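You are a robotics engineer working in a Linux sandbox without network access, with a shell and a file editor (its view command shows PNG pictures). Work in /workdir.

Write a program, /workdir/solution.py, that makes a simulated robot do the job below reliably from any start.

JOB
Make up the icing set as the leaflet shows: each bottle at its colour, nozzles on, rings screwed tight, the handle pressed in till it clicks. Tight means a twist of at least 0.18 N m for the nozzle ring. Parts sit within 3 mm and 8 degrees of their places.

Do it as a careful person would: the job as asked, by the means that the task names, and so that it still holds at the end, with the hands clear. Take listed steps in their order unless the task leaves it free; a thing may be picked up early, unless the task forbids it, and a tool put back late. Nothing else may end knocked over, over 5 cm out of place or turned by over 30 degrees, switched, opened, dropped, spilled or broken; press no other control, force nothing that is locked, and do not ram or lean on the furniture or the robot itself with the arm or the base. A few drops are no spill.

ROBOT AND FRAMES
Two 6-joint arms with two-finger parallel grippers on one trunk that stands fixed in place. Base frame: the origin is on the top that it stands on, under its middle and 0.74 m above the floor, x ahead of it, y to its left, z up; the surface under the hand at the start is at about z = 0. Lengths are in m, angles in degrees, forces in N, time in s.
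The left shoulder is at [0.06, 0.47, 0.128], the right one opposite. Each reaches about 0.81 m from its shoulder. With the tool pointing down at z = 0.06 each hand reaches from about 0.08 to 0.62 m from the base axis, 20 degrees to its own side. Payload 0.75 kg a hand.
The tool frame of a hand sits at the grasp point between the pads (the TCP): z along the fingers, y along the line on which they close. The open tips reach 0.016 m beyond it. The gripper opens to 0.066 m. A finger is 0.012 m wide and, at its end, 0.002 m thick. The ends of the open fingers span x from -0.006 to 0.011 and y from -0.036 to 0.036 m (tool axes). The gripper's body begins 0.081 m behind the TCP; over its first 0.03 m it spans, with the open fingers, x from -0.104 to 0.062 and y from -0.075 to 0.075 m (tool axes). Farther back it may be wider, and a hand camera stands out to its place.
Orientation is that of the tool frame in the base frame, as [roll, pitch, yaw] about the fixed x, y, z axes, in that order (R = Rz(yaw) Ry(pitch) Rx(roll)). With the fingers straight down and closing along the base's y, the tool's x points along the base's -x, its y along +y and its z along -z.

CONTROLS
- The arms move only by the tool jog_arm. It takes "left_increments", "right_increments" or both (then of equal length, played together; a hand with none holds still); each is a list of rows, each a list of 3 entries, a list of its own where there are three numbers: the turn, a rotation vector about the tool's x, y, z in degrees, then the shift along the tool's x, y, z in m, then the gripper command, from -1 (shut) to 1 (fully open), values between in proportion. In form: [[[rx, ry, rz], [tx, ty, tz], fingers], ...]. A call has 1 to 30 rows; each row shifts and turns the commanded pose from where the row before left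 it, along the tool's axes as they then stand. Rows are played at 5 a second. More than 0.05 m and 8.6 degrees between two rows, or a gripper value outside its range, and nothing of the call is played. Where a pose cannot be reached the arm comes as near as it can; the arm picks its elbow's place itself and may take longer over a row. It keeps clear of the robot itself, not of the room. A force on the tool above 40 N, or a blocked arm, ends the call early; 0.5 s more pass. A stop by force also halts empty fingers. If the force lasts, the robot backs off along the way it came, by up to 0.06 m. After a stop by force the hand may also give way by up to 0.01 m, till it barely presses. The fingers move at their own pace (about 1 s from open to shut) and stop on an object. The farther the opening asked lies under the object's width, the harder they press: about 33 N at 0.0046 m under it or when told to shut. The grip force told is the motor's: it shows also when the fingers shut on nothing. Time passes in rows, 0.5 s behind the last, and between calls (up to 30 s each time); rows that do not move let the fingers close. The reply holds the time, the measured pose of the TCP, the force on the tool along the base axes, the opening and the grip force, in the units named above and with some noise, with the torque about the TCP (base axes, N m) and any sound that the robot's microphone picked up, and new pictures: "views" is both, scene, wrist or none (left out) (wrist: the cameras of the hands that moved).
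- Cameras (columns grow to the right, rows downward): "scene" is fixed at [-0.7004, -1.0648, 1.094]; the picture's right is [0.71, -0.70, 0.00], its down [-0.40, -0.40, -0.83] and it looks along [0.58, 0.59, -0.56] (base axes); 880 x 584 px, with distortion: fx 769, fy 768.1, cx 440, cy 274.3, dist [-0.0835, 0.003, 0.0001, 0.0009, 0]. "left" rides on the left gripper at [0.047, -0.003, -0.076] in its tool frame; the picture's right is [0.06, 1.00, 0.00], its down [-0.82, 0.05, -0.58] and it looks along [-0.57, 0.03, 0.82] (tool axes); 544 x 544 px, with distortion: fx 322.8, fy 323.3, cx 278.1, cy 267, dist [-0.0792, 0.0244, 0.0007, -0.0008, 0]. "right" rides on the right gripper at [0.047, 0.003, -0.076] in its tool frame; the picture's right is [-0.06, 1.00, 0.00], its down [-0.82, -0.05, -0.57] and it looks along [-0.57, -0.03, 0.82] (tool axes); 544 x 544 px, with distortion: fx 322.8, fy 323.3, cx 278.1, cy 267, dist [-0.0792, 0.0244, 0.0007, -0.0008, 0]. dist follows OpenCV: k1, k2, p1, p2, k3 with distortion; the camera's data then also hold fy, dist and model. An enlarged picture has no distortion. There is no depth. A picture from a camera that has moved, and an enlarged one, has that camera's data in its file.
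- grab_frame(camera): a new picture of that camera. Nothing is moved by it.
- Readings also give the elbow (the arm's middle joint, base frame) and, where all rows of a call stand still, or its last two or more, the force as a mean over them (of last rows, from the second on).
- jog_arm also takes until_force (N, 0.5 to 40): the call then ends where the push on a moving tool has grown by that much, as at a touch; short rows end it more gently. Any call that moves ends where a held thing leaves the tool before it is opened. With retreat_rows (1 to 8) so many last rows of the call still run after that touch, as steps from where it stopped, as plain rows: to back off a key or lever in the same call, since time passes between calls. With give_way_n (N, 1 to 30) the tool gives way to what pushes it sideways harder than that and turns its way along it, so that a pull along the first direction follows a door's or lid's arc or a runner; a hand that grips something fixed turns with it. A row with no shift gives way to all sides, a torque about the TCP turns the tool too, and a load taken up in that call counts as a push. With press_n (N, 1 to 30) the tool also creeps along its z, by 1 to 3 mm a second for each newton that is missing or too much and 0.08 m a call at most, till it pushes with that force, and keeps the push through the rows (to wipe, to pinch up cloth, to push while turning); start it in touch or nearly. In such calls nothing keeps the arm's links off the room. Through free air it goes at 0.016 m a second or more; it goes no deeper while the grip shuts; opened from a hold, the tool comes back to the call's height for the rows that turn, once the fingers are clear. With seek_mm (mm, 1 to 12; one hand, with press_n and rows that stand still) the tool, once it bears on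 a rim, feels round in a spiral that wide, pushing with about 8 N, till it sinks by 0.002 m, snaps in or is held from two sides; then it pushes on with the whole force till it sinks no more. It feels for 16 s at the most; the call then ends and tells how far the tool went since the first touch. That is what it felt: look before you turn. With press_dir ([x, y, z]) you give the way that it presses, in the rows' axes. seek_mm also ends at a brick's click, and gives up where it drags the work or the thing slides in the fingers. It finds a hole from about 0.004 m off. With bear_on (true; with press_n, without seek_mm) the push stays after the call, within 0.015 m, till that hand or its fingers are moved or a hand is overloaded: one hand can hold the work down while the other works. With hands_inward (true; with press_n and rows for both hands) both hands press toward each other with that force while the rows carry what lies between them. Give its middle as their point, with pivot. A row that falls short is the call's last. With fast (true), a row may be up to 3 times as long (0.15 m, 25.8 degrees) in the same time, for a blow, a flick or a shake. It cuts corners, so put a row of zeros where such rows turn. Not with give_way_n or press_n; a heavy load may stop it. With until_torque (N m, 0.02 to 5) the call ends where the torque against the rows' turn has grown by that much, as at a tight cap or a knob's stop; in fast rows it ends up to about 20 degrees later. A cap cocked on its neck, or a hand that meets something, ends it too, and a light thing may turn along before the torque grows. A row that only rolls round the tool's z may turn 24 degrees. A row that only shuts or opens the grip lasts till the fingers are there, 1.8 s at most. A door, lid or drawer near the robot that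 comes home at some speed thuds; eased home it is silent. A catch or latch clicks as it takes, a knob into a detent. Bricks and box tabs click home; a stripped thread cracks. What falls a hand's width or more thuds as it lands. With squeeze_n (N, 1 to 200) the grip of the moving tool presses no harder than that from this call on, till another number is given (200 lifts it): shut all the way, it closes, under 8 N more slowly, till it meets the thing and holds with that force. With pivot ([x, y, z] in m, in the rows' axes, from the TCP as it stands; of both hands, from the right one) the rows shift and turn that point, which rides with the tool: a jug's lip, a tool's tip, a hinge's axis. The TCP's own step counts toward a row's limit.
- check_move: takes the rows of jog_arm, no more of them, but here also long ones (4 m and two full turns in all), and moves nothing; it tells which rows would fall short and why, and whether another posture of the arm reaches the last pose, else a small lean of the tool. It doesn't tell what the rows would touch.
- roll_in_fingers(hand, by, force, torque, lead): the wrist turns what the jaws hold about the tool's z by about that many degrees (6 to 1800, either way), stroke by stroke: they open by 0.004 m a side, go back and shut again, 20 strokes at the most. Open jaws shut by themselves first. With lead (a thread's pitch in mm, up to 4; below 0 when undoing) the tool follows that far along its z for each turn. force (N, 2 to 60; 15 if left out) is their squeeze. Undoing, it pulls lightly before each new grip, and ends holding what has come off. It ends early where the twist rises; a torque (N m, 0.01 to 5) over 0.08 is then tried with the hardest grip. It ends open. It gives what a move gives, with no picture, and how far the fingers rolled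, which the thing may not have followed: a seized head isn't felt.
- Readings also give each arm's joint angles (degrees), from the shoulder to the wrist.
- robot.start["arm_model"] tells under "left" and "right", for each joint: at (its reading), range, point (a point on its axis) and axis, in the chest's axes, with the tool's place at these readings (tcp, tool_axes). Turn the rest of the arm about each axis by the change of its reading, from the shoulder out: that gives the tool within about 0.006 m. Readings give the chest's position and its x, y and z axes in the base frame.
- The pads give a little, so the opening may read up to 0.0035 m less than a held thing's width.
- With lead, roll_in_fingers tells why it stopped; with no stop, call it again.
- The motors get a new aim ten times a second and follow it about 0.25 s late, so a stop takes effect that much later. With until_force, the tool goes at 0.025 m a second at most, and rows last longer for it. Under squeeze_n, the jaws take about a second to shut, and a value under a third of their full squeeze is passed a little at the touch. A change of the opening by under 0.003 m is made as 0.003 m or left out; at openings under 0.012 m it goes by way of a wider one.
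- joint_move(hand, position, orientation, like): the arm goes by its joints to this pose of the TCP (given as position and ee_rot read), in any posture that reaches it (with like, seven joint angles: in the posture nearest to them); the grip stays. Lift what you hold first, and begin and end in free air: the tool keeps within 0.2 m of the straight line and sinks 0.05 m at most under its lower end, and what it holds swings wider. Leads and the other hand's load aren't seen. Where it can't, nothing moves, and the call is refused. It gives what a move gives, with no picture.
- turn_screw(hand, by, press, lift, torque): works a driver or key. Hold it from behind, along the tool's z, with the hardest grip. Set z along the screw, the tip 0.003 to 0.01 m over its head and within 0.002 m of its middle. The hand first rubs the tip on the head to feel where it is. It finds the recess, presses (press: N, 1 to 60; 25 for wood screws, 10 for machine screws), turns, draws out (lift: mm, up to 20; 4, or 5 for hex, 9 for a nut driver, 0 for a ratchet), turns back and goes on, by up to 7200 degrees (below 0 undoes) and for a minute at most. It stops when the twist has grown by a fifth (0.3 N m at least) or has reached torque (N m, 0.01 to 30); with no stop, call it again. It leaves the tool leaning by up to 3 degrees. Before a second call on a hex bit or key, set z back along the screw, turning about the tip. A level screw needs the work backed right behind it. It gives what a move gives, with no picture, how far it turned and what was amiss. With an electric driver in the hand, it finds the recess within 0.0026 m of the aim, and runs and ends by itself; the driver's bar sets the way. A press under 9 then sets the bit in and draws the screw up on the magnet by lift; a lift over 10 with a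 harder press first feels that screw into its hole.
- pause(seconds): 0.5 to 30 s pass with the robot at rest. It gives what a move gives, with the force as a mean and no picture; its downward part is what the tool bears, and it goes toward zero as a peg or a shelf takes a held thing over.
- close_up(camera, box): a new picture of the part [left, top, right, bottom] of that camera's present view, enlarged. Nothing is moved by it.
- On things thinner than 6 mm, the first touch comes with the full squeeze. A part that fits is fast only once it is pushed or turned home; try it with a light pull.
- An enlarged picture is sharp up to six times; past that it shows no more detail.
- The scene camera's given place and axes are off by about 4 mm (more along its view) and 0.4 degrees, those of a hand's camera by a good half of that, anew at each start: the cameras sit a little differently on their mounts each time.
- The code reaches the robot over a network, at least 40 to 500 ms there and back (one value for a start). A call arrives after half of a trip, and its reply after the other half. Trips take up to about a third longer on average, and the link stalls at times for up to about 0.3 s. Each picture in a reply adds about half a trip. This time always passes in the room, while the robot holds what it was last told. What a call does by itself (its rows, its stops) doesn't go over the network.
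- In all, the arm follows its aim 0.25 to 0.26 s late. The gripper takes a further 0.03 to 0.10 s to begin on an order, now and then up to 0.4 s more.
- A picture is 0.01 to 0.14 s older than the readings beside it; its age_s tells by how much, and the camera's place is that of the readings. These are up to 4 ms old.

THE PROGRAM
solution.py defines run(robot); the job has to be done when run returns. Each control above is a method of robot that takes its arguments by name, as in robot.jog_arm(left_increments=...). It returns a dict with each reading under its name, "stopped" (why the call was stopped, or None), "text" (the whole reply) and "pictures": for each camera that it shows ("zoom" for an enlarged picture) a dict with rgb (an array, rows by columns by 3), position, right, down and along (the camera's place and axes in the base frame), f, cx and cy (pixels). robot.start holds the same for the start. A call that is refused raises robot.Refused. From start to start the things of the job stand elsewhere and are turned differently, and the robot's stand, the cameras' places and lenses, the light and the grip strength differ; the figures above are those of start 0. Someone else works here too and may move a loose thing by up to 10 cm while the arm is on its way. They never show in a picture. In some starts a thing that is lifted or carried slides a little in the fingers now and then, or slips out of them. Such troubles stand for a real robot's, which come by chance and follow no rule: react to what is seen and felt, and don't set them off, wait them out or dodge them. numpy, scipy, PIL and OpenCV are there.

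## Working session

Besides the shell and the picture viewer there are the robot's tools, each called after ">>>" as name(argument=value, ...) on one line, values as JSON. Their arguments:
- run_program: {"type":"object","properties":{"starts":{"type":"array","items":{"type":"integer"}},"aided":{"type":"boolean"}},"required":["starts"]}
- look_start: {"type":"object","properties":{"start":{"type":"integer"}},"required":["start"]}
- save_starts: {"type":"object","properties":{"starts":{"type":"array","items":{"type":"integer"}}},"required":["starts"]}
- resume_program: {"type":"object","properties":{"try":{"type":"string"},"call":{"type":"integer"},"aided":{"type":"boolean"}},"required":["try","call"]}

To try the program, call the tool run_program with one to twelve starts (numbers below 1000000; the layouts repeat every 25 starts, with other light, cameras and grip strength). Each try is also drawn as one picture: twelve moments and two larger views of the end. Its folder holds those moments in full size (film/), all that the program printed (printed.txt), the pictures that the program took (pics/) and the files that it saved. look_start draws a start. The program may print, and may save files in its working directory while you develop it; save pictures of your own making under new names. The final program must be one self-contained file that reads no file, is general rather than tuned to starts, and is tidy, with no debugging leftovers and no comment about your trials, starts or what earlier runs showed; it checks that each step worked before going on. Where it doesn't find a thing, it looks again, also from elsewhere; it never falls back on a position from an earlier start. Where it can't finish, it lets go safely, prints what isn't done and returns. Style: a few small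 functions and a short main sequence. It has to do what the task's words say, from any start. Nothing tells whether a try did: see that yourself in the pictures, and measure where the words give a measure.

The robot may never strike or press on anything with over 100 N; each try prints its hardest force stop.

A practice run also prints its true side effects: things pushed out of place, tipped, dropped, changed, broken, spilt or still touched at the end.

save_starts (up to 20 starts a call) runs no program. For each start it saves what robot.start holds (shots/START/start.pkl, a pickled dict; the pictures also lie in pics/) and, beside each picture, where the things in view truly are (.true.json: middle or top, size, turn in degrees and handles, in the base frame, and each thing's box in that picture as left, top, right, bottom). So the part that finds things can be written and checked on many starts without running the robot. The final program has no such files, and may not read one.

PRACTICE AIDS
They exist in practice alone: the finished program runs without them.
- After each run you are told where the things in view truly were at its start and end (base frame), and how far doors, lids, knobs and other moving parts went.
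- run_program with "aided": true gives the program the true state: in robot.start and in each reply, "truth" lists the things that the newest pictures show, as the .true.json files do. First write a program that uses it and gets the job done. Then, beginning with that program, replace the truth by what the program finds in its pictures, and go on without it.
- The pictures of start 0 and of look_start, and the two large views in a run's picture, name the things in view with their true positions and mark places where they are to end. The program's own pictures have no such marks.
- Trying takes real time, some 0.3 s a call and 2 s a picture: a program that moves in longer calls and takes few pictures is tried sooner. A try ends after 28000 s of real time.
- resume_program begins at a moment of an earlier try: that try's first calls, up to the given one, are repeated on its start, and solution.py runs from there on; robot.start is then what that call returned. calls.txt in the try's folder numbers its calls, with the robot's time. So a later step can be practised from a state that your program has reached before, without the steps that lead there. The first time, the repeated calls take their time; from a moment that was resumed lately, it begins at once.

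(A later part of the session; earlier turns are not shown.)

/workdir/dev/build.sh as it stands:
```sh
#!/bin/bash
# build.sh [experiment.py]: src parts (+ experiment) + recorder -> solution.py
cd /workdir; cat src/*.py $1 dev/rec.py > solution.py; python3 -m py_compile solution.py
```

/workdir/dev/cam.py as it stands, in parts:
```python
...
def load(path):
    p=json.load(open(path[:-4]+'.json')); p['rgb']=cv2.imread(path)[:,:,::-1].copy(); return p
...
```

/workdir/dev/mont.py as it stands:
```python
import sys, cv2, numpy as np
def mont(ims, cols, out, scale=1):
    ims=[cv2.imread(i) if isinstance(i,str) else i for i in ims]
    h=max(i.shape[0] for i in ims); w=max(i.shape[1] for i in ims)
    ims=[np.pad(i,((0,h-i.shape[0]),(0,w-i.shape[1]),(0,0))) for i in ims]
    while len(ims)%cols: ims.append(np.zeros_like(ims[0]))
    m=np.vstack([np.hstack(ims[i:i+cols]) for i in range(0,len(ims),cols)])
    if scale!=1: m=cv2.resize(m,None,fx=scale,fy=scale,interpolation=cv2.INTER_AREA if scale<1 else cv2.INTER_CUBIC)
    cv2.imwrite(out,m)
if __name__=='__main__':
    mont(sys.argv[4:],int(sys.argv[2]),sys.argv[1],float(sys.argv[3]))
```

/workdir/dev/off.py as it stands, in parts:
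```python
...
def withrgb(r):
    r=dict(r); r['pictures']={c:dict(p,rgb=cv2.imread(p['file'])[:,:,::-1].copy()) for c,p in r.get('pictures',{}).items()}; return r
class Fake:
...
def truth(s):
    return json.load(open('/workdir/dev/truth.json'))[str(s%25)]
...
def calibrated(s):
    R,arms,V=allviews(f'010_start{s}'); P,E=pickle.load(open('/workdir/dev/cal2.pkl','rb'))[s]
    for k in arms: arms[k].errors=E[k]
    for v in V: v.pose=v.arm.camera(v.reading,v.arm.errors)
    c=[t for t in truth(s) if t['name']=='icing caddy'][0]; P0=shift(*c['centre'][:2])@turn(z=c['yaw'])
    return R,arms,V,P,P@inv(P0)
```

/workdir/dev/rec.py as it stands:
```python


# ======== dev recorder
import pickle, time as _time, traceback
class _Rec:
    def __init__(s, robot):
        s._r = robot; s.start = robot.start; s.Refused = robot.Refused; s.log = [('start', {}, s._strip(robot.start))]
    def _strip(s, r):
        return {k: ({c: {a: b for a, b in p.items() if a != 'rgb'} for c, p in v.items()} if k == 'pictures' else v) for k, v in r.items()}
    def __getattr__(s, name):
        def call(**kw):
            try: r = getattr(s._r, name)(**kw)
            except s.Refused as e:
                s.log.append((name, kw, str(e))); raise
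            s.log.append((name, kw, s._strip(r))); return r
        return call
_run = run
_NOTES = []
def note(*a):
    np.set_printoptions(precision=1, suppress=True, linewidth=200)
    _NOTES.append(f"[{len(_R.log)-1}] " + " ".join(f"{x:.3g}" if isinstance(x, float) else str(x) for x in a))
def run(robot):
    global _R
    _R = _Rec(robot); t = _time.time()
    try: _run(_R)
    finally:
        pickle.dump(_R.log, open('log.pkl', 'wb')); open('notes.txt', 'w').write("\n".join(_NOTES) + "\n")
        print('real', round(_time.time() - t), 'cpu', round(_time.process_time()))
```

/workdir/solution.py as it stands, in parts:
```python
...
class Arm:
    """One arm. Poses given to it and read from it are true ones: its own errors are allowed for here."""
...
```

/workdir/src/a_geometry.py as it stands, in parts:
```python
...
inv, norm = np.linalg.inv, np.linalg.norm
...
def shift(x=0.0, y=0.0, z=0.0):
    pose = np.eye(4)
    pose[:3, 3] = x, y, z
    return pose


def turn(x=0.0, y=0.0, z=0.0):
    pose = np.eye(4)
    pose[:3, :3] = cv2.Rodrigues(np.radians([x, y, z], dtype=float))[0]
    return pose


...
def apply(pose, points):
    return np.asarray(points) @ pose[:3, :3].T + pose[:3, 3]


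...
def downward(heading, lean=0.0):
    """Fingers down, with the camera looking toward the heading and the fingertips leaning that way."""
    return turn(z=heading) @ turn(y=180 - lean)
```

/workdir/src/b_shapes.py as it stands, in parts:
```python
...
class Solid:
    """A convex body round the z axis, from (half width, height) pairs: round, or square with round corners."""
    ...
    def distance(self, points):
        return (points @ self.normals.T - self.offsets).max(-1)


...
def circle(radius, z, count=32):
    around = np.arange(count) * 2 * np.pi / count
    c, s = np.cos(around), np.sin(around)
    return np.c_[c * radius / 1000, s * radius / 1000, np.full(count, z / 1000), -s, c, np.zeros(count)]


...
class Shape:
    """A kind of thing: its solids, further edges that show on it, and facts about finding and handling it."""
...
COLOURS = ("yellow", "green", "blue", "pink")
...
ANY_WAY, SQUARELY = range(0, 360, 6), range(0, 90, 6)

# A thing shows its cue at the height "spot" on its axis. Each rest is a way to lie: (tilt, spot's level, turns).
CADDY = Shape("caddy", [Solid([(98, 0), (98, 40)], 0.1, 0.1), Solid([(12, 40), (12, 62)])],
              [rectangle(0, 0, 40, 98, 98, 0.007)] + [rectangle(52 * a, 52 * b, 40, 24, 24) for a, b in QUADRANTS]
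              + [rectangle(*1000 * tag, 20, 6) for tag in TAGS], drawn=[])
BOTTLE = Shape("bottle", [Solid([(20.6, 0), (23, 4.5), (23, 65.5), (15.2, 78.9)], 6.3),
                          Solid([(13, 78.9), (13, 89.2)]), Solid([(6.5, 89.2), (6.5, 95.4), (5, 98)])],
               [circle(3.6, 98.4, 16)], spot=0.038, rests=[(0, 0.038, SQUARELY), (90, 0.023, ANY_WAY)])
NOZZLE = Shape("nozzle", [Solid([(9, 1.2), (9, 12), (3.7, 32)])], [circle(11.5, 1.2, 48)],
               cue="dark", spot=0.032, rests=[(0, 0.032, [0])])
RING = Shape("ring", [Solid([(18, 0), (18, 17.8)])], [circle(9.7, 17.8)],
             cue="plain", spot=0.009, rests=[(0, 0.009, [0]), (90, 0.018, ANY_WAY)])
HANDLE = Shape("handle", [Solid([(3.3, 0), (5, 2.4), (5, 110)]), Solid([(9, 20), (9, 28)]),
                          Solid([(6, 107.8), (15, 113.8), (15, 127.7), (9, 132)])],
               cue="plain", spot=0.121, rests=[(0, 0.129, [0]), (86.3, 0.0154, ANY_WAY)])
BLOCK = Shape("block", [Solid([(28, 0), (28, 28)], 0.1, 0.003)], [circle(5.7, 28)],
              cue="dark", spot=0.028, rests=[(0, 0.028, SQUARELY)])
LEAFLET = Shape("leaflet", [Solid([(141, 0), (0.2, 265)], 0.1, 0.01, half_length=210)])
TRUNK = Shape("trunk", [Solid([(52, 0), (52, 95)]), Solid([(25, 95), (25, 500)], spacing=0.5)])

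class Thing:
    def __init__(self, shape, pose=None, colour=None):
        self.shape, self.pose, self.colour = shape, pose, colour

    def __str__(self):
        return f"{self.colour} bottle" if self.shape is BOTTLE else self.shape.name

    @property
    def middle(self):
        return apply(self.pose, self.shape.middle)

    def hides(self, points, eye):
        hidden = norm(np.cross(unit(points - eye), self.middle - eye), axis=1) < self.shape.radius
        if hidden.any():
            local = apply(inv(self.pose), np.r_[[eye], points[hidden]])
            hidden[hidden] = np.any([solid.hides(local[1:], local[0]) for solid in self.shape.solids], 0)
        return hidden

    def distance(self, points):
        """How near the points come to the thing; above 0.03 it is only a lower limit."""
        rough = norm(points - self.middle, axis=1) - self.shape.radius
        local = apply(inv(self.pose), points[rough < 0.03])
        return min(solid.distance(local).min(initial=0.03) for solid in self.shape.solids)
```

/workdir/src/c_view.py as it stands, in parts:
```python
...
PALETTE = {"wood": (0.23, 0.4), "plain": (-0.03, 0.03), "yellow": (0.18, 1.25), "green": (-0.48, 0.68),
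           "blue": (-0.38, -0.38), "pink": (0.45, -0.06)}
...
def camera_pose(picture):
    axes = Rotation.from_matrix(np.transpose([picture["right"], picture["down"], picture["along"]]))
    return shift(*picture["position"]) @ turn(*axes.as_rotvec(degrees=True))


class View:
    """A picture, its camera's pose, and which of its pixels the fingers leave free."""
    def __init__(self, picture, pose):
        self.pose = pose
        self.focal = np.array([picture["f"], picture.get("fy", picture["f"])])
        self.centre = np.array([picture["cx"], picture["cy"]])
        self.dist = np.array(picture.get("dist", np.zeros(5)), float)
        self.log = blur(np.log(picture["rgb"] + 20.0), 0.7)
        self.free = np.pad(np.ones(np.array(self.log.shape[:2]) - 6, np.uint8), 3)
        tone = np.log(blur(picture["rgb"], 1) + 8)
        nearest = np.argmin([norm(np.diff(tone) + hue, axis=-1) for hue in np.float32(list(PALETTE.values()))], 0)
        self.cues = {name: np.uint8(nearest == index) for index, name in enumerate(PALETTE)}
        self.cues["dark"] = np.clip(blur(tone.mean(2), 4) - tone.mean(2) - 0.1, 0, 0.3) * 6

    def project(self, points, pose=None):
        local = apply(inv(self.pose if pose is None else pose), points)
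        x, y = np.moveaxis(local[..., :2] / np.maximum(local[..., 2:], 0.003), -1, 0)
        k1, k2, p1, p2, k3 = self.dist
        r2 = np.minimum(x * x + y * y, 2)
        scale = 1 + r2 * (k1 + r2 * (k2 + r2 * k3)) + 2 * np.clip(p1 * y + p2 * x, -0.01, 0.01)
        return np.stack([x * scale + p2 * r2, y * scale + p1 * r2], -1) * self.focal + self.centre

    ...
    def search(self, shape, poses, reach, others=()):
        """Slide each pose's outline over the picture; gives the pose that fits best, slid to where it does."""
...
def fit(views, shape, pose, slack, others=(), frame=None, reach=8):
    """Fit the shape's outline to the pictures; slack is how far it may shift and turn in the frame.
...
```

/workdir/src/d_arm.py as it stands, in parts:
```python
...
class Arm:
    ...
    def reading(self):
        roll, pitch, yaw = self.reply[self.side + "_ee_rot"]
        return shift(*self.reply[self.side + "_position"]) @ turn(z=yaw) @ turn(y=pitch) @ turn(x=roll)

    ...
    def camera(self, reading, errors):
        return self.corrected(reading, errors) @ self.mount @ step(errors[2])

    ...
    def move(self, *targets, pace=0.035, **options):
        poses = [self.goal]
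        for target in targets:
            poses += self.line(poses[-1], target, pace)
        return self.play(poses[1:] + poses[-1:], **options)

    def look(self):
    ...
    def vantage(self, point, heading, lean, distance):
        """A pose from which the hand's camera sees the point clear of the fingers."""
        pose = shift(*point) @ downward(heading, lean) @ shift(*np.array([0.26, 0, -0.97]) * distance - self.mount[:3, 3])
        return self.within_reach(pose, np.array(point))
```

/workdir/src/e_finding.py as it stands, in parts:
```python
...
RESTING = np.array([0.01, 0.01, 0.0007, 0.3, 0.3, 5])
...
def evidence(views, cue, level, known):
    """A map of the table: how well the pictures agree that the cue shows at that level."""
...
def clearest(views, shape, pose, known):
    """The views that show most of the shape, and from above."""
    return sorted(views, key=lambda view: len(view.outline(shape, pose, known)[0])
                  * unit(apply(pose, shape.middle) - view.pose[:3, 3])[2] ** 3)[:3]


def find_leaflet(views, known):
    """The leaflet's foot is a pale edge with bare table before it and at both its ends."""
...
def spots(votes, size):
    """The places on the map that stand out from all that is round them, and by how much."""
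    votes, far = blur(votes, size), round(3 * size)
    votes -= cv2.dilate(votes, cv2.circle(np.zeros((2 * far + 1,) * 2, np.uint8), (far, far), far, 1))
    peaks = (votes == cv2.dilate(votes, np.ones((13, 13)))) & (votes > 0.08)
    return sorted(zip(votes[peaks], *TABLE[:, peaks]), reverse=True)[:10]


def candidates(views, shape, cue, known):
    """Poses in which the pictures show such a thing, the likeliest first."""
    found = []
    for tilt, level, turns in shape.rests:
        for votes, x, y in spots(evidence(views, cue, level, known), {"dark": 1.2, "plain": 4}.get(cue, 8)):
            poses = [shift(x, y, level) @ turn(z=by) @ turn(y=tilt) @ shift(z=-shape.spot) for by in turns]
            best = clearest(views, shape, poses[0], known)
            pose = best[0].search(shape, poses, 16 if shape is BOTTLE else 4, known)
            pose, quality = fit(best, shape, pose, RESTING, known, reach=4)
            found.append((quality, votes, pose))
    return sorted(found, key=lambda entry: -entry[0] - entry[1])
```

View /tmp/m.png

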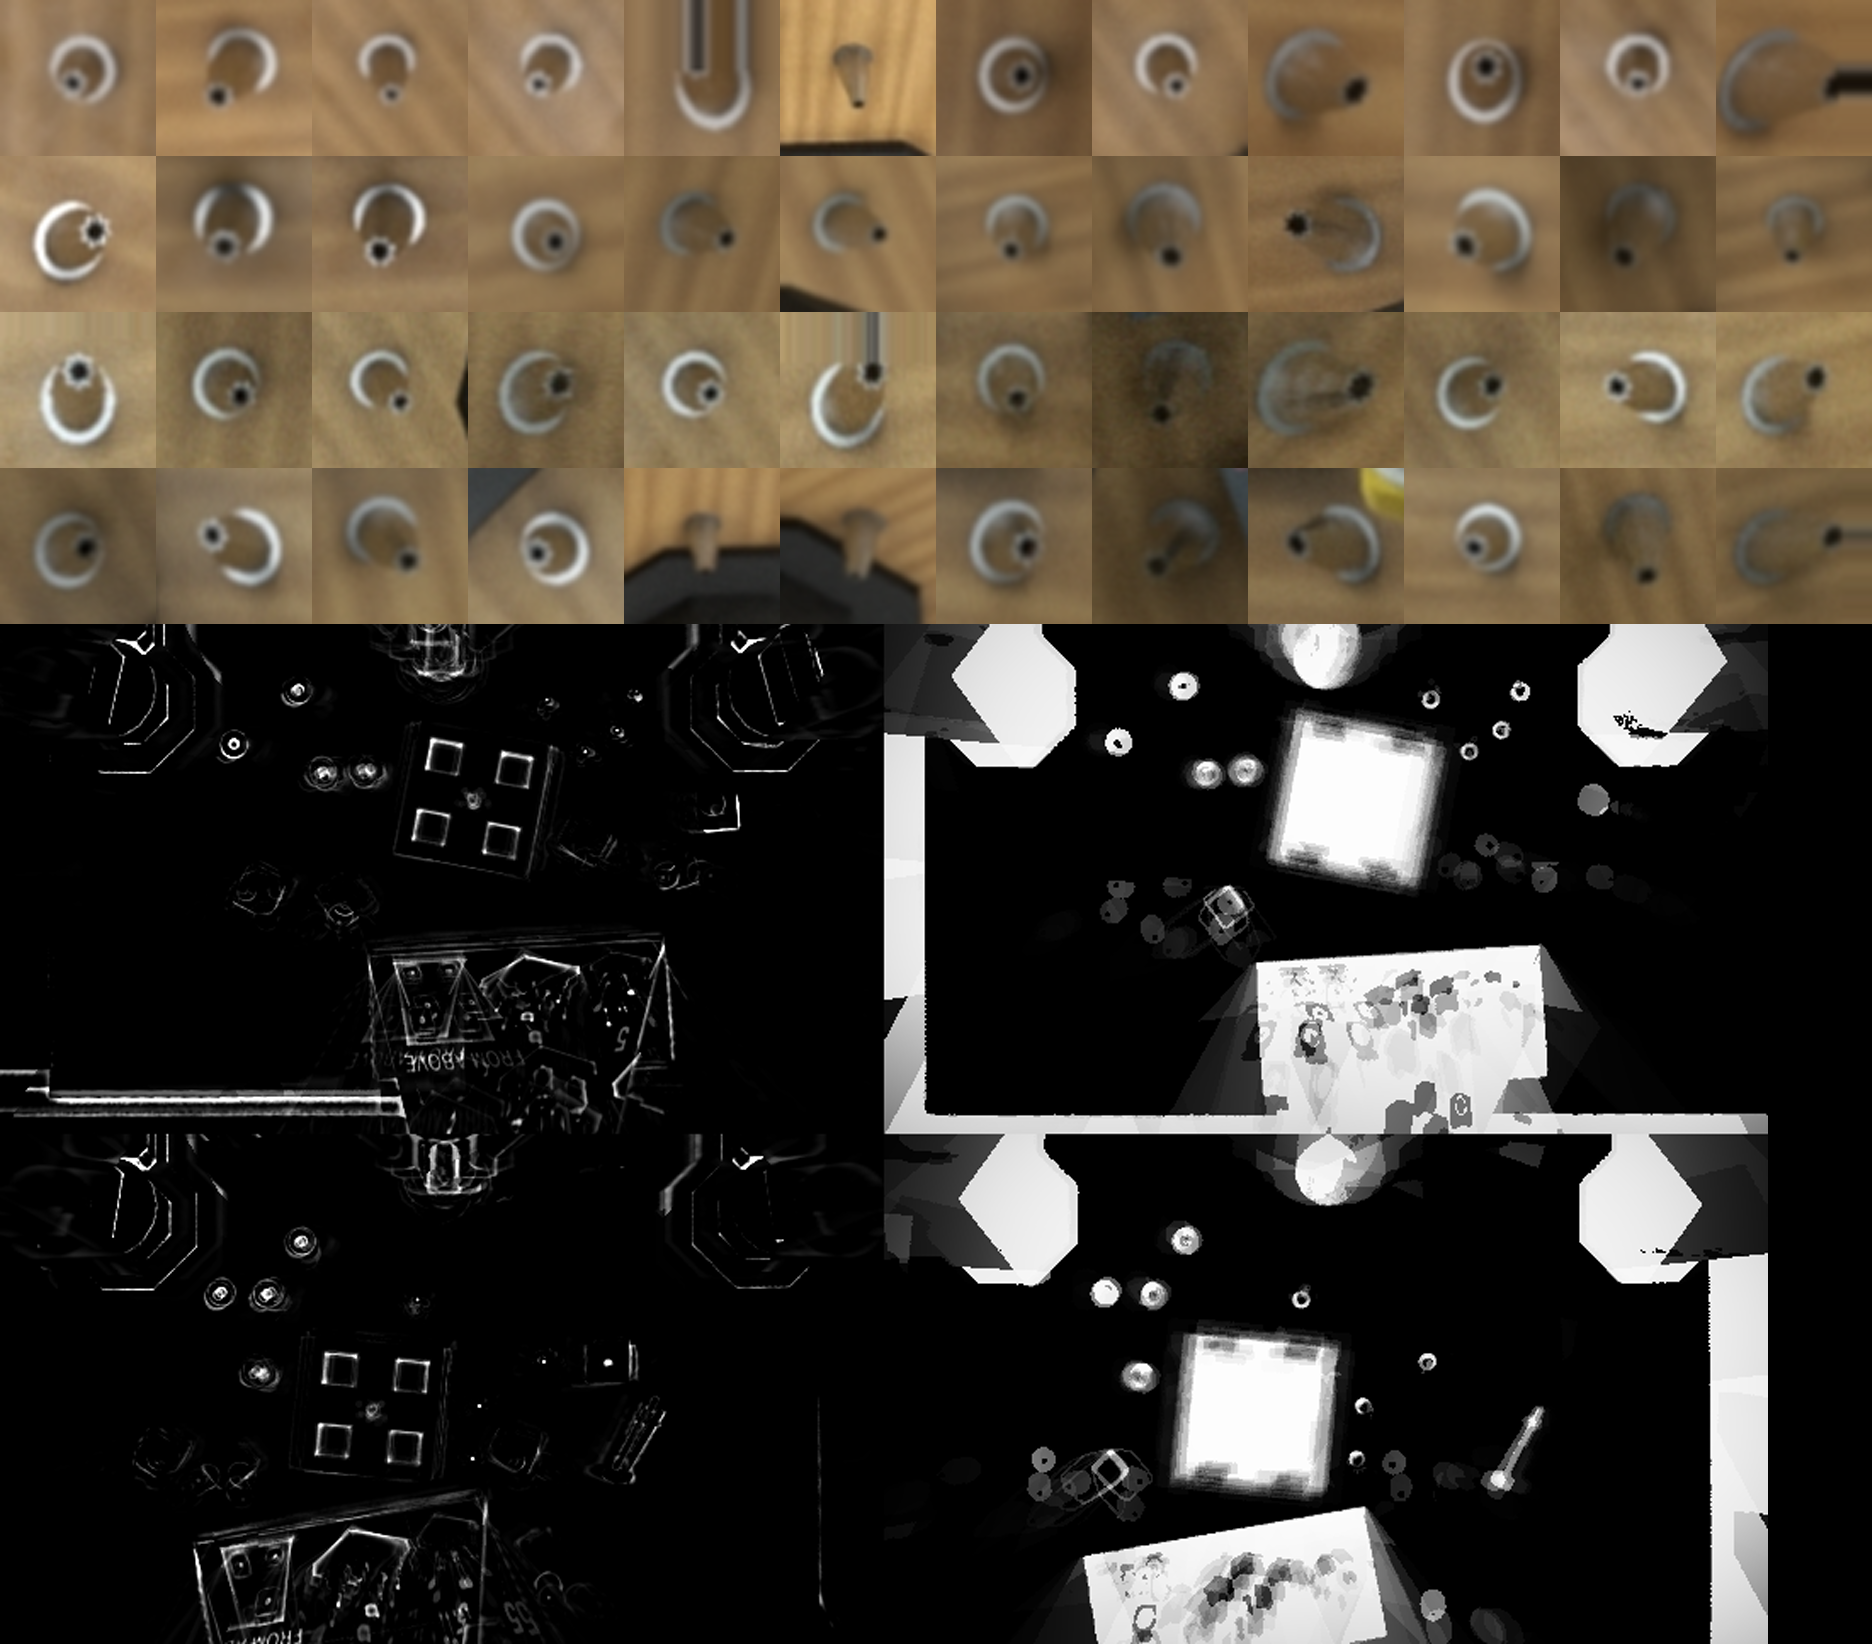

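```bash
cd /workdir && cat > dev/x_grip.py <<'EOF'
def run(robot):
    L, R = Arm(robot, 'left'), Arm(robot, 'right')
    L.errors, R.errors = np.array(%s), np.array(%s)
    R.move(R.vantage([.25, .1, .33], 75, 65, .3))
    for h in (-15, -105, -195, 75):
        L.move(shift(.25, .1, .25) @ downward(h)); R.look()
        robot.close_up(camera='right', box=[130, 0, 430, 300])
    L.opening = 0.02
    L.move(shift(.25, .1, .25) @ downward(75)); robot.pause(seconds=1); R.look()
    robot.close_up(camera='right', box=[130, 0, 430, 300])
EOF
python3 - <<'EOF'
import pickle
P,E=pickle.load(open('/workdir/dev/cal2.pkl','rb'))[0]
s=open('/workdir/dev/x_grip.py').read()%(E['left'].tolist(),E['right'].tolist()); open('/workdir/dev/x_grip.py','w').write(s)
EOF
dev/build.sh dev/x_grip.py
```

```text
(no output)
```

>>> run_program(starts=[0], aided=true)

```text
start 0: the program ran to its end; ended at 28 s after 18 calls; force stops 0; side effects: none; picture: runs/011_start0/film.png
truly, at the start (base frame, m): icing caddy middle [0.335, -0.05, 0.031], turned -13.0 degrees; pink icing bottle middle [0.443, -0.365, 0.049], turned -24.0 degrees; star nozzle middle [0.117, 0.038, 0.016], turned -155.0 degrees; yellow icing bottle middle [0.401, 0.175, 0.049], turned 19.0 degrees; star nozzle middle [0.082, 0.082, 0.016], turned -176.0 degrees; blue icing bottle middle [0.451, -0.266, 0.049], turned 81.0 degrees; star nozzle middle [0.324, 0.129, 0.016], turned -48.0 degrees; green icing bottle middle [0.409, 0.294, 0.049], turned 37.0 degrees; star nozzle middle [0.303, 0.21, 0.016], turned 64.0 degrees; nozzle ring middle [0.162, -0.119, 0.009], turned 58.0 degrees; nozzle ring middle [0.232, -0.288, 0.009], turned -106.0 degrees; nozzle ring middle [0.366, -0.209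, 0.009], turned -74.0 degrees; nozzle ring middle [0.183, -0.219, 0.009], turned 116.0 degrees; caddy handle middle [0.125, 0.255, 0.012], turned 32.0 degrees; handle block middle [0.139, 0.215, 0.014], turned -99.0 degrees; icing set leaflet middle [0.614, 0.016, 0.133], turned -94.0 degrees
truly, at the end (base frame, m): icing caddy middle [0.335, -0.05, 0.031], turned -13.0 degrees; pink icing bottle middle [0.443, -0.365, 0.049], turned -24.0 degrees; star nozzle middle [0.117, 0.038, 0.016], turned -155.0 degrees; yellow icing bottle middle [0.401, 0.175, 0.049], turned 19.0 degrees; star nozzle middle [0.082, 0.082, 0.016], turned -176.0 degrees; star nozzle middle [0.324, 0.129, 0.016], turned -48.0 degrees; green icing bottle middle [0.409, 0.294, 0.049], turned 37.0 degrees; star nozzle middle [0.303, 0.21, 0.016], turned 64.0 degrees; nozzle ring middle [0.162, -0.119, 0.009], turned 58.0 degrees; nozzle ring middle [0.232, -0.288, 0.009], turned -106.0 degrees; nozzle ring middle [0.366, -0.209, 0.009], turned -74.0 degrees; nozzle ring middle [0.183, -0.219, 0.009], turned 116.0 degrees; caddy handle middle [0.125, 0.255, 0.012], turned 32.0 degrees; handle block middle [0.139, 0.215, 0.014], turned -99.0 degrees; icing set leaflet middle [0.614, 0.016, 0.133], turned -94.0 degrees
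real 23 cpu 1
```

```bash
cd /workdir && ls runs/011_start0/pics/*.png && python3 dev/mont.py /tmp/m.png 3 0.8 runs/011_start0/pics/*zoom*.png; python3 -c "
import cv2;print(cv2.imread('/tmp/m.png').shape)"
```

```text
runs/011_start0/pics/000_left.png
runs/011_start0/pics/000_right.png
runs/011_start0/pics/000_scene.png
runs/011_start0/pics/004_right.png
runs/011_start0/pics/005_zoom.png
runs/011_start0/pics/007_right.png
runs/011_start0/pics/008_zoom.png
runs/011_start0/pics/011_right.png
runs/011_start0/pics/012_zoom.png
runs/011_start0/pics/016_right.png
runs/011_start0/pics/017_zoom.png
runs/011_start0/pics/021_right.png
runs/011_start0/pics/022_zoom.png
(870, 1306, 3)
```

View /tmp/m.png

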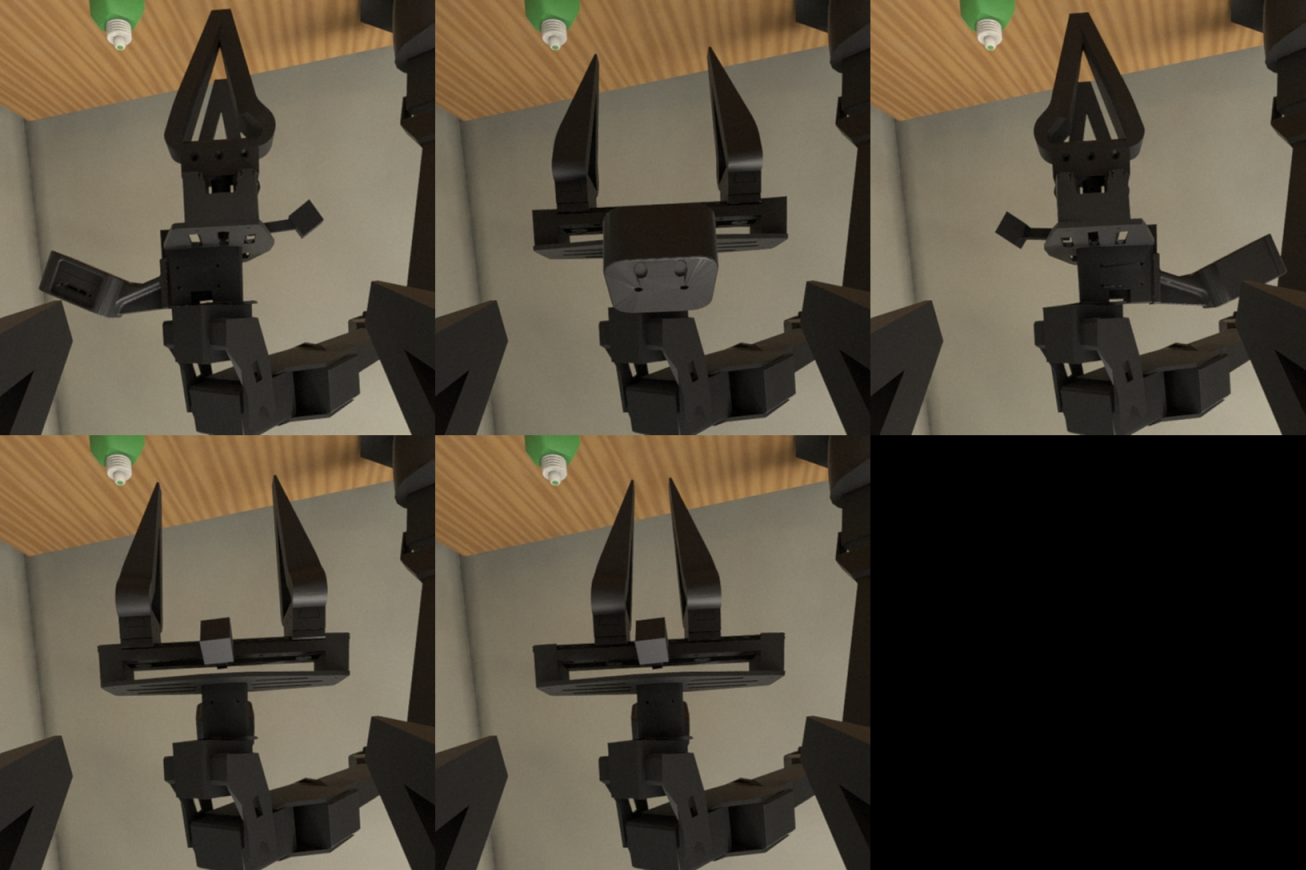

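```bash
cd /workdir && cat > /tmp/g1.py <<'EOF'
exec(open('/workdir/dev/off.py').read())
import itertools
R=Fake('011_start0'); P,E=pickle.load(open('/workdir/dev/cal2.pkl','rb'))[0]
L,Rr=Arm(R,'left'),Arm(R,'right'); L.errors,Rr.errors=E['left'],E['right']; ims=[]
def loft(*secs):  # (z,x0,x1,y0,y1)
    return np.array([[(x0,y0,z),(x1,y0,z),(x1,y1,z),(x0,y1,z)] for z,x0,x1,y0,y1 in secs])/1000
for name,kw,r in R.log[1:]:
    if 'left_position' in r: L.reply=Rr.reply=r
    if name=='close_up':
        p=withrgb(r)['pictures']['zoom']; C=Rr.camera(Rr.reading,Rr.errors)@inv(Rr.reading@Rr.mount)@camera_pose(p); v=View(p,C)
        im=cv2.resize(np.uint8(255*(cv2.imread(p['file'])/255)**.5),None,fx=1.7,fy=1.7); w=L.width*500
        parts=[loft((16,-6,6,s*w,s*(w+2)),(-48,-26,26,s*w,s*(w+22)),(-81,-20,20,s*w,s*(w+22))) for s in (1,-1)]
        parts+=[loft((-81,-22,22,-75,75),(-104,-30,30,-75,75)),loft((-70,40,64,-11,11),(-95,40,64,-11,11)),loft((-100,-108,-60,-25,25),(-142,-108,-60,-25,25)),loft((-104,-35,25,-22,22),(-142,-35,25,-22,22))]
        for q in parts:
            px=np.int32((v.project(apply(L.pose,q))+.5)*1.7)
            cv2.polylines(im,list(px),True,(0,0,255)); cv2.polylines(im,list(px.transpose(1,0,2).copy()),False,(0,0,255))
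        ims.append(im[:900])
mont(ims[:4],2,'/tmp/m.png')
EOF
python3 /tmp/g1.py
```

```text
(no output)
```

View /tmp/m.png

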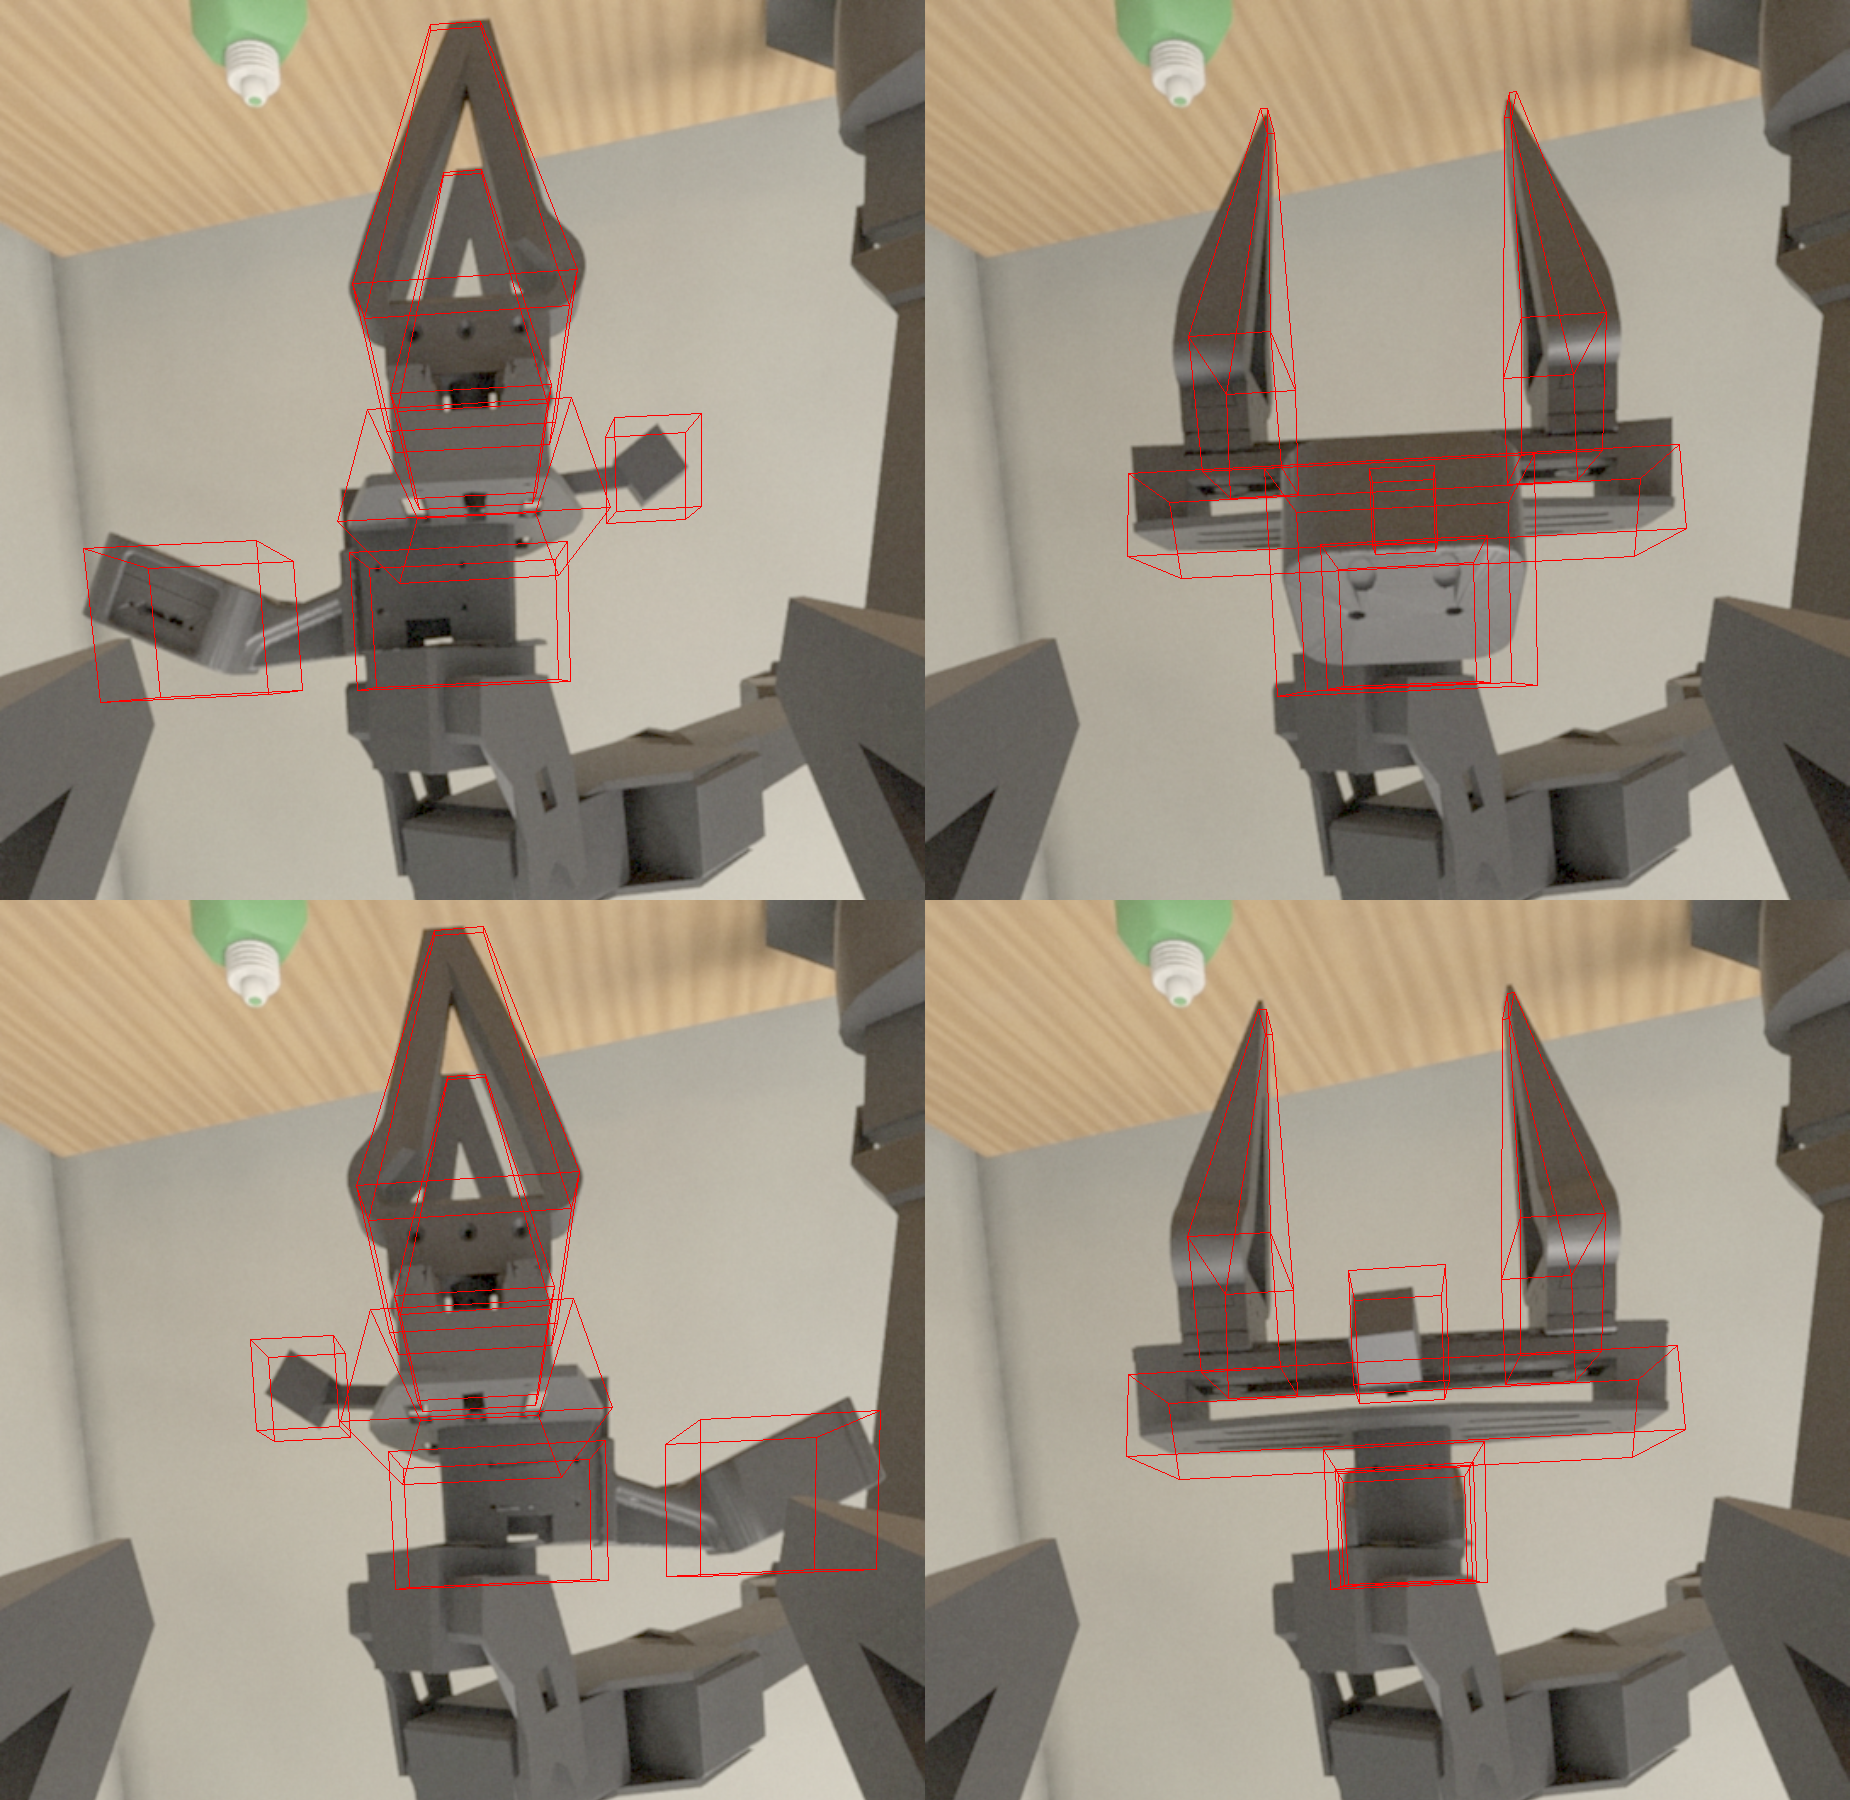

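```bash
cd /workdir
python3 - <<'EOF'
s=open('src/b_shapes.py').read()
s=s.replace('''[circle(11.5, 1.2, 48)],
               cue="dark", spot=0.032, rests=[(0, 0.032, [0])])''','''[circle(11.5, 1.2, 48), circle(2.4, 32, 16)],
               cue="plain", spot=0.002, size=0.006, rests=[(0, 0.002, [0])], grips=[Grip(0.0115, 0.018, 0.010, 15)])''')
s=s.replace('''spot=0.038, rests=[(0, 0.038, SQUARELY), (90, 0.023, ANY_WAY)])''','''spot=0.038, size=0.02, rests=[(0, 0.038, SQUARELY), (90, 0.023, ANY_WAY)],
               grips=[Grip(0.055, 0.046, 0.006, 90)])''')
s=s.replace('''spot=0.009, rests=[(0, 0.009, [0]), (90, 0.018, ANY_WAY)])''','''spot=0.009, size=0.01, rests=[(0, 0.009, [0]), (90, 0.018, ANY_WAY)],
             grips=[Grip(0.0115, 0.036, 0.009, 15)])''')
s=s.replace('''spot=0.121, rests=[(0, 0.129, [0]), (86.3, 0.0154, ANY_WAY)])''','''spot=0.121, size=0.01, rests=[(0, 0.129, [0]), (86.3, 0.0154, ANY_WAY)],
               grips=[Grip(0.121, 0.030, 0.008, 15)])''')
s=s.replace('spot=0.028, rests','spot=0.028, size=0.003, rests')
s=s.replace('''# A thing shows its cue''','''Grip = namedtuple("Grip", "height width depth every")

# A thing shows its cue''')
s=s.replace('''

class Thing:''','''FOOT = Shape("arm's foot", [Solid([(106, 0), (106, 20)]), Solid([(70, 20), (60, 160)])])


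class Thing:''')
open('src/b_shapes.py','w').write(s)
s=open('src/a_geometry.py').read()
s=s.replace('import cv2\n','from collections import namedtuple\nfrom itertools import permutations, product\n\nimport cv2\n')
open('src/a_geometry.py','w').write(s)
s=open('src/c_view.py').read()
s=s.replace('''        nearest = np.argmin([norm(np.diff(tone) + hue, axis=-1) for hue in np.float32(list(PALETTE.values()))], 0)
''','''        hues = -np.diff(tone)
        casts = np.r_[(hues - PALETTE["wood"])[norm(hues - PALETTE["wood"], axis=-1) < 0.22], np.zeros((5000, 2))]
        nearest = np.argmin([norm(hues - np.median(casts, 0) - hue, axis=-1) for hue in PALETTE.values()], 0)
''')
open('src/c_view.py','w').write(s)
s=open('src/e_finding.py').read()
a=s.index('def candidates')
s=s[:a]+'''def match(views, shape, poses, known):
    best = clearest(views, shape, poses[0], known)
    return fit(best, shape, best[0].search(shape, poses, 2 * round(400 * shape.size), known), RESTING, known, reach=4)


def find(views, shape, colour, count, known):
    """Up to so many things of this shape on the table, other than the known ones."""
    candidates, found = [], []
    for tilt, level, turns in shape.rests:
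        for votes, x, y in spots(evidence(views, colour or shape.cue, level, known), shape.size / 0.0025):
            poses = [shift(x, y, level) @ turn(z=by) @ turn(y=tilt) @ shift(z=-shape.spot) for by in turns]
            pose, quality = match(views, shape, poses, known)
            candidates.append((quality + min(votes, 0.3), Thing(shape, pose, colour)))
    for score, thing in sorted(candidates, key=lambda candidate: -candidate[0]):
        if score > 0.65 and all(other.distance(thing.middle[None]) > 0.002 for other in known + found):
            found.append(thing)
            thing.score = round(score, 2)
    note("find", shape.name, [t.score for t in found])
    return found[:count]


'''
open('src/e_finding.py','w').write(s)
EOF
cat > /tmp/c9.py <<'EOF'
exec(open('/workdir/dev/off.py').read())
for s in map(int,sys.argv[1:]):
    R,arms,V,P,G=calibrated(s); T=truth(s)
    known=[Thing(CADDY,P),Thing(TRUNK,np.eye(4))]+[Thing(FOOT,shift(*a.shoulder[:2])) for a in arms.values()]
    p,q=find_leaflet(V,known); known.append(Thing(LEAFLET,p)); print('==',s)
    for sh,cue,n,name in [(BOTTLE,c,1,c) for c in COLOURS]+[(RING,None,4,'ring'),(HANDLE,None,1,'caddy handle'),(BLOCK,None,1,'block'),(NOZZLE,None,4,'star')]:
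        note=lambda *a:print(*a[1:2],*a[2],end=' | ')
        F=find(V,sh,cue,n,known); known+=F
        print(*[min([f.middle-apply(G,t['centre']) for t in T if name in t['name']],key=norm)*1000 for f in F])
EOF
(python3 /tmp/c9.py 1 3 0 > /tmp/o1 & python3 /tmp/c9.py 11 17 21 > /tmp/o2; wait; cat /tmp/o1 /tmp/o2)
```

```text
== 1
bottle 1.1 | [ 1.  -0.6  1.2]
bottle 1.02 | [ 2.2 -1.6  0.3]
bottle 1.12 | [-1.7 -0.2  1.3]
bottle 1.15 | [-2.  -0.3  1. ]
ring 1.23 1.21 1.15 1.11 0.78 0.76 0.67 | [-0.6  0.1  0.2] [-0.5  1.1 -0.2] [-0.9  1.5  0.2] [-0.9  1.9  0.6]
handle 0.86 | [ 2.8 -0.2 -1. ]
block 1.14 | [ 2.7  1.  -1.5]
nozzle 0.86 0.85 0.8 0.77 0.66 | [ 1.1  0.5 -0.2] [ 1.1 -0.4  0.1] [1.3 1.7 0.1] [ 1.3  0.4 -0.2]
== 3
bottle 1.09 | [ 0.4 -0.6  1.4]
bottle 1.04 | [ 1.4 -0.1  1.2]
bottle 1.16 | [-0.7 -1.2  1.3]
bottle 1.14 | [-1.8 -0.6  0.9]
ring 1.18 1.17 1.14 1.09 0.72 0.72 0.65 | [-1.4  0.2  0.3] [-0.7 -0.   0.1] [-0.9  0.9  0.2] [-1.6 -0.2  0.9]
handle 1.08 0.7 0.67 | [2.1 0.8 1.2]
block | 
nozzle 0.82 0.82 0.76 0.73 | [ 1.8  1.9 -0.4] [ 1.1  2.2 -1. ] [ 0.8  1.6 -0.6] [ 1.3  1.8 -1.1]
== 0
bottle 1.18 | [0.6 0.3 1.2]
bottle 1.15 | [1.7 0.1 0.6]
bottle 1.1 | [-1.3  0.3  2.4]
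bottle 1.14 | [-1.1  0.1  2.1]
ring 1.22 1.18 1.13 1.12 0.81 0.79 0.75 0.66 | [-0.3  0.5  0.8] [-0.5  0.8  0.3] [-0.5  0.6  0.5] [-1.   1.   0.5]
handle 1.06 | [ 1.   1.1 -0.2]
block 1.23 0.66 | [ 1.1  0.7 -0.3]
nozzle 0.98 0.97 0.85 | [1.1 1.1 0.3] [1.1 0.4 0.5] [-0.1  1.8  0. ]
== 11
bottle 1.09 | [-0.8 -0.4  1.8]
bottle 1.06 0.82 | [-0.4  0.2  1.8]
bottle 1.12 | [-0.6  0.3  0.9]
bottle 1.17 | [-0.5 -0.6  1.3]
ring 1.2 1.16 1.13 1.13 0.88 0.85 0.79 0.68 | [-0.1  0.1 -0.1] [-0.7 -0.   0.4] [-0.5  0.   0.3] [-0.8 -0.3 -0.1]
handle 1.12 0.78 0.69 | [-0.6 -0.1  0.5]
block 0.74 0.73 0.68 | [ 337.4 -234.6    0.1]
nozzle 0.93 0.82 0.78 0.74 0.71 0.67 | [0.  0.5 0. ] [-0.7 -0.1 -0.7] [-0.7  0.7 -0.9] [-207.1 -576.8    1.1]
== 17
bottle 1.08 | [-0.7  0.6  2.5]
bottle 1.05 | [-1.9  0.1  1.5]
bottle 1.07 | [-0.  -0.3  1.1]
bottle 1.12 0.7 | [1.2 0.5 1.5]
ring 1.09 1.04 0.99 0.96 0.84 0.72 0.69 | [0.2 0.4 0.7] [ 0.3 -0.1  1.3] [ 1.5 -0.5  0. ] [ 0.8 -0.7  0.9]
handle 1.0 | [-2.6  0.3 -0.1]
block 1.21 0.78 0.65 | [-1.9 -0.2  0.2]
nozzle 0.93 0.83 0.81 0.73 | [-0.6  0.4  0.6] [-1.2 -0.1  0.3] [-0.5 -0.5 -0.1] [-1.3  1.2 -0.2]
== 21
bottle 1.13 0.78 | [ 0.  -0.4  1.1]
bottle 1.07 | [ 0.7 -1.   1.4]
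bottle 1.17 | [-1.  -0.7  1.4]
bottle 1.15 | [-1.3 -1.1  1.8]
ring 1.23 1.2 1.19 1.14 0.81 0.8 0.71 | [-2.1  0.1 -0.6] [-138.2   12.7   -0.6] [ -0.3 -97.8   0. ] [-0.3  0.7  0.3]
handle 1.17 0.69 | [0.3 0.  0.2]
block 1.22 0.7 0.65 | [ 0.5 -0.2  0.2]
nozzle 0.88 0.82 0.75 0.72 | [ 0.4 -0.1  0.5] [0.7 0.1 0.3] [ 0.3 -0.1 -0.4] [-241.1 -446.     0.3]
```

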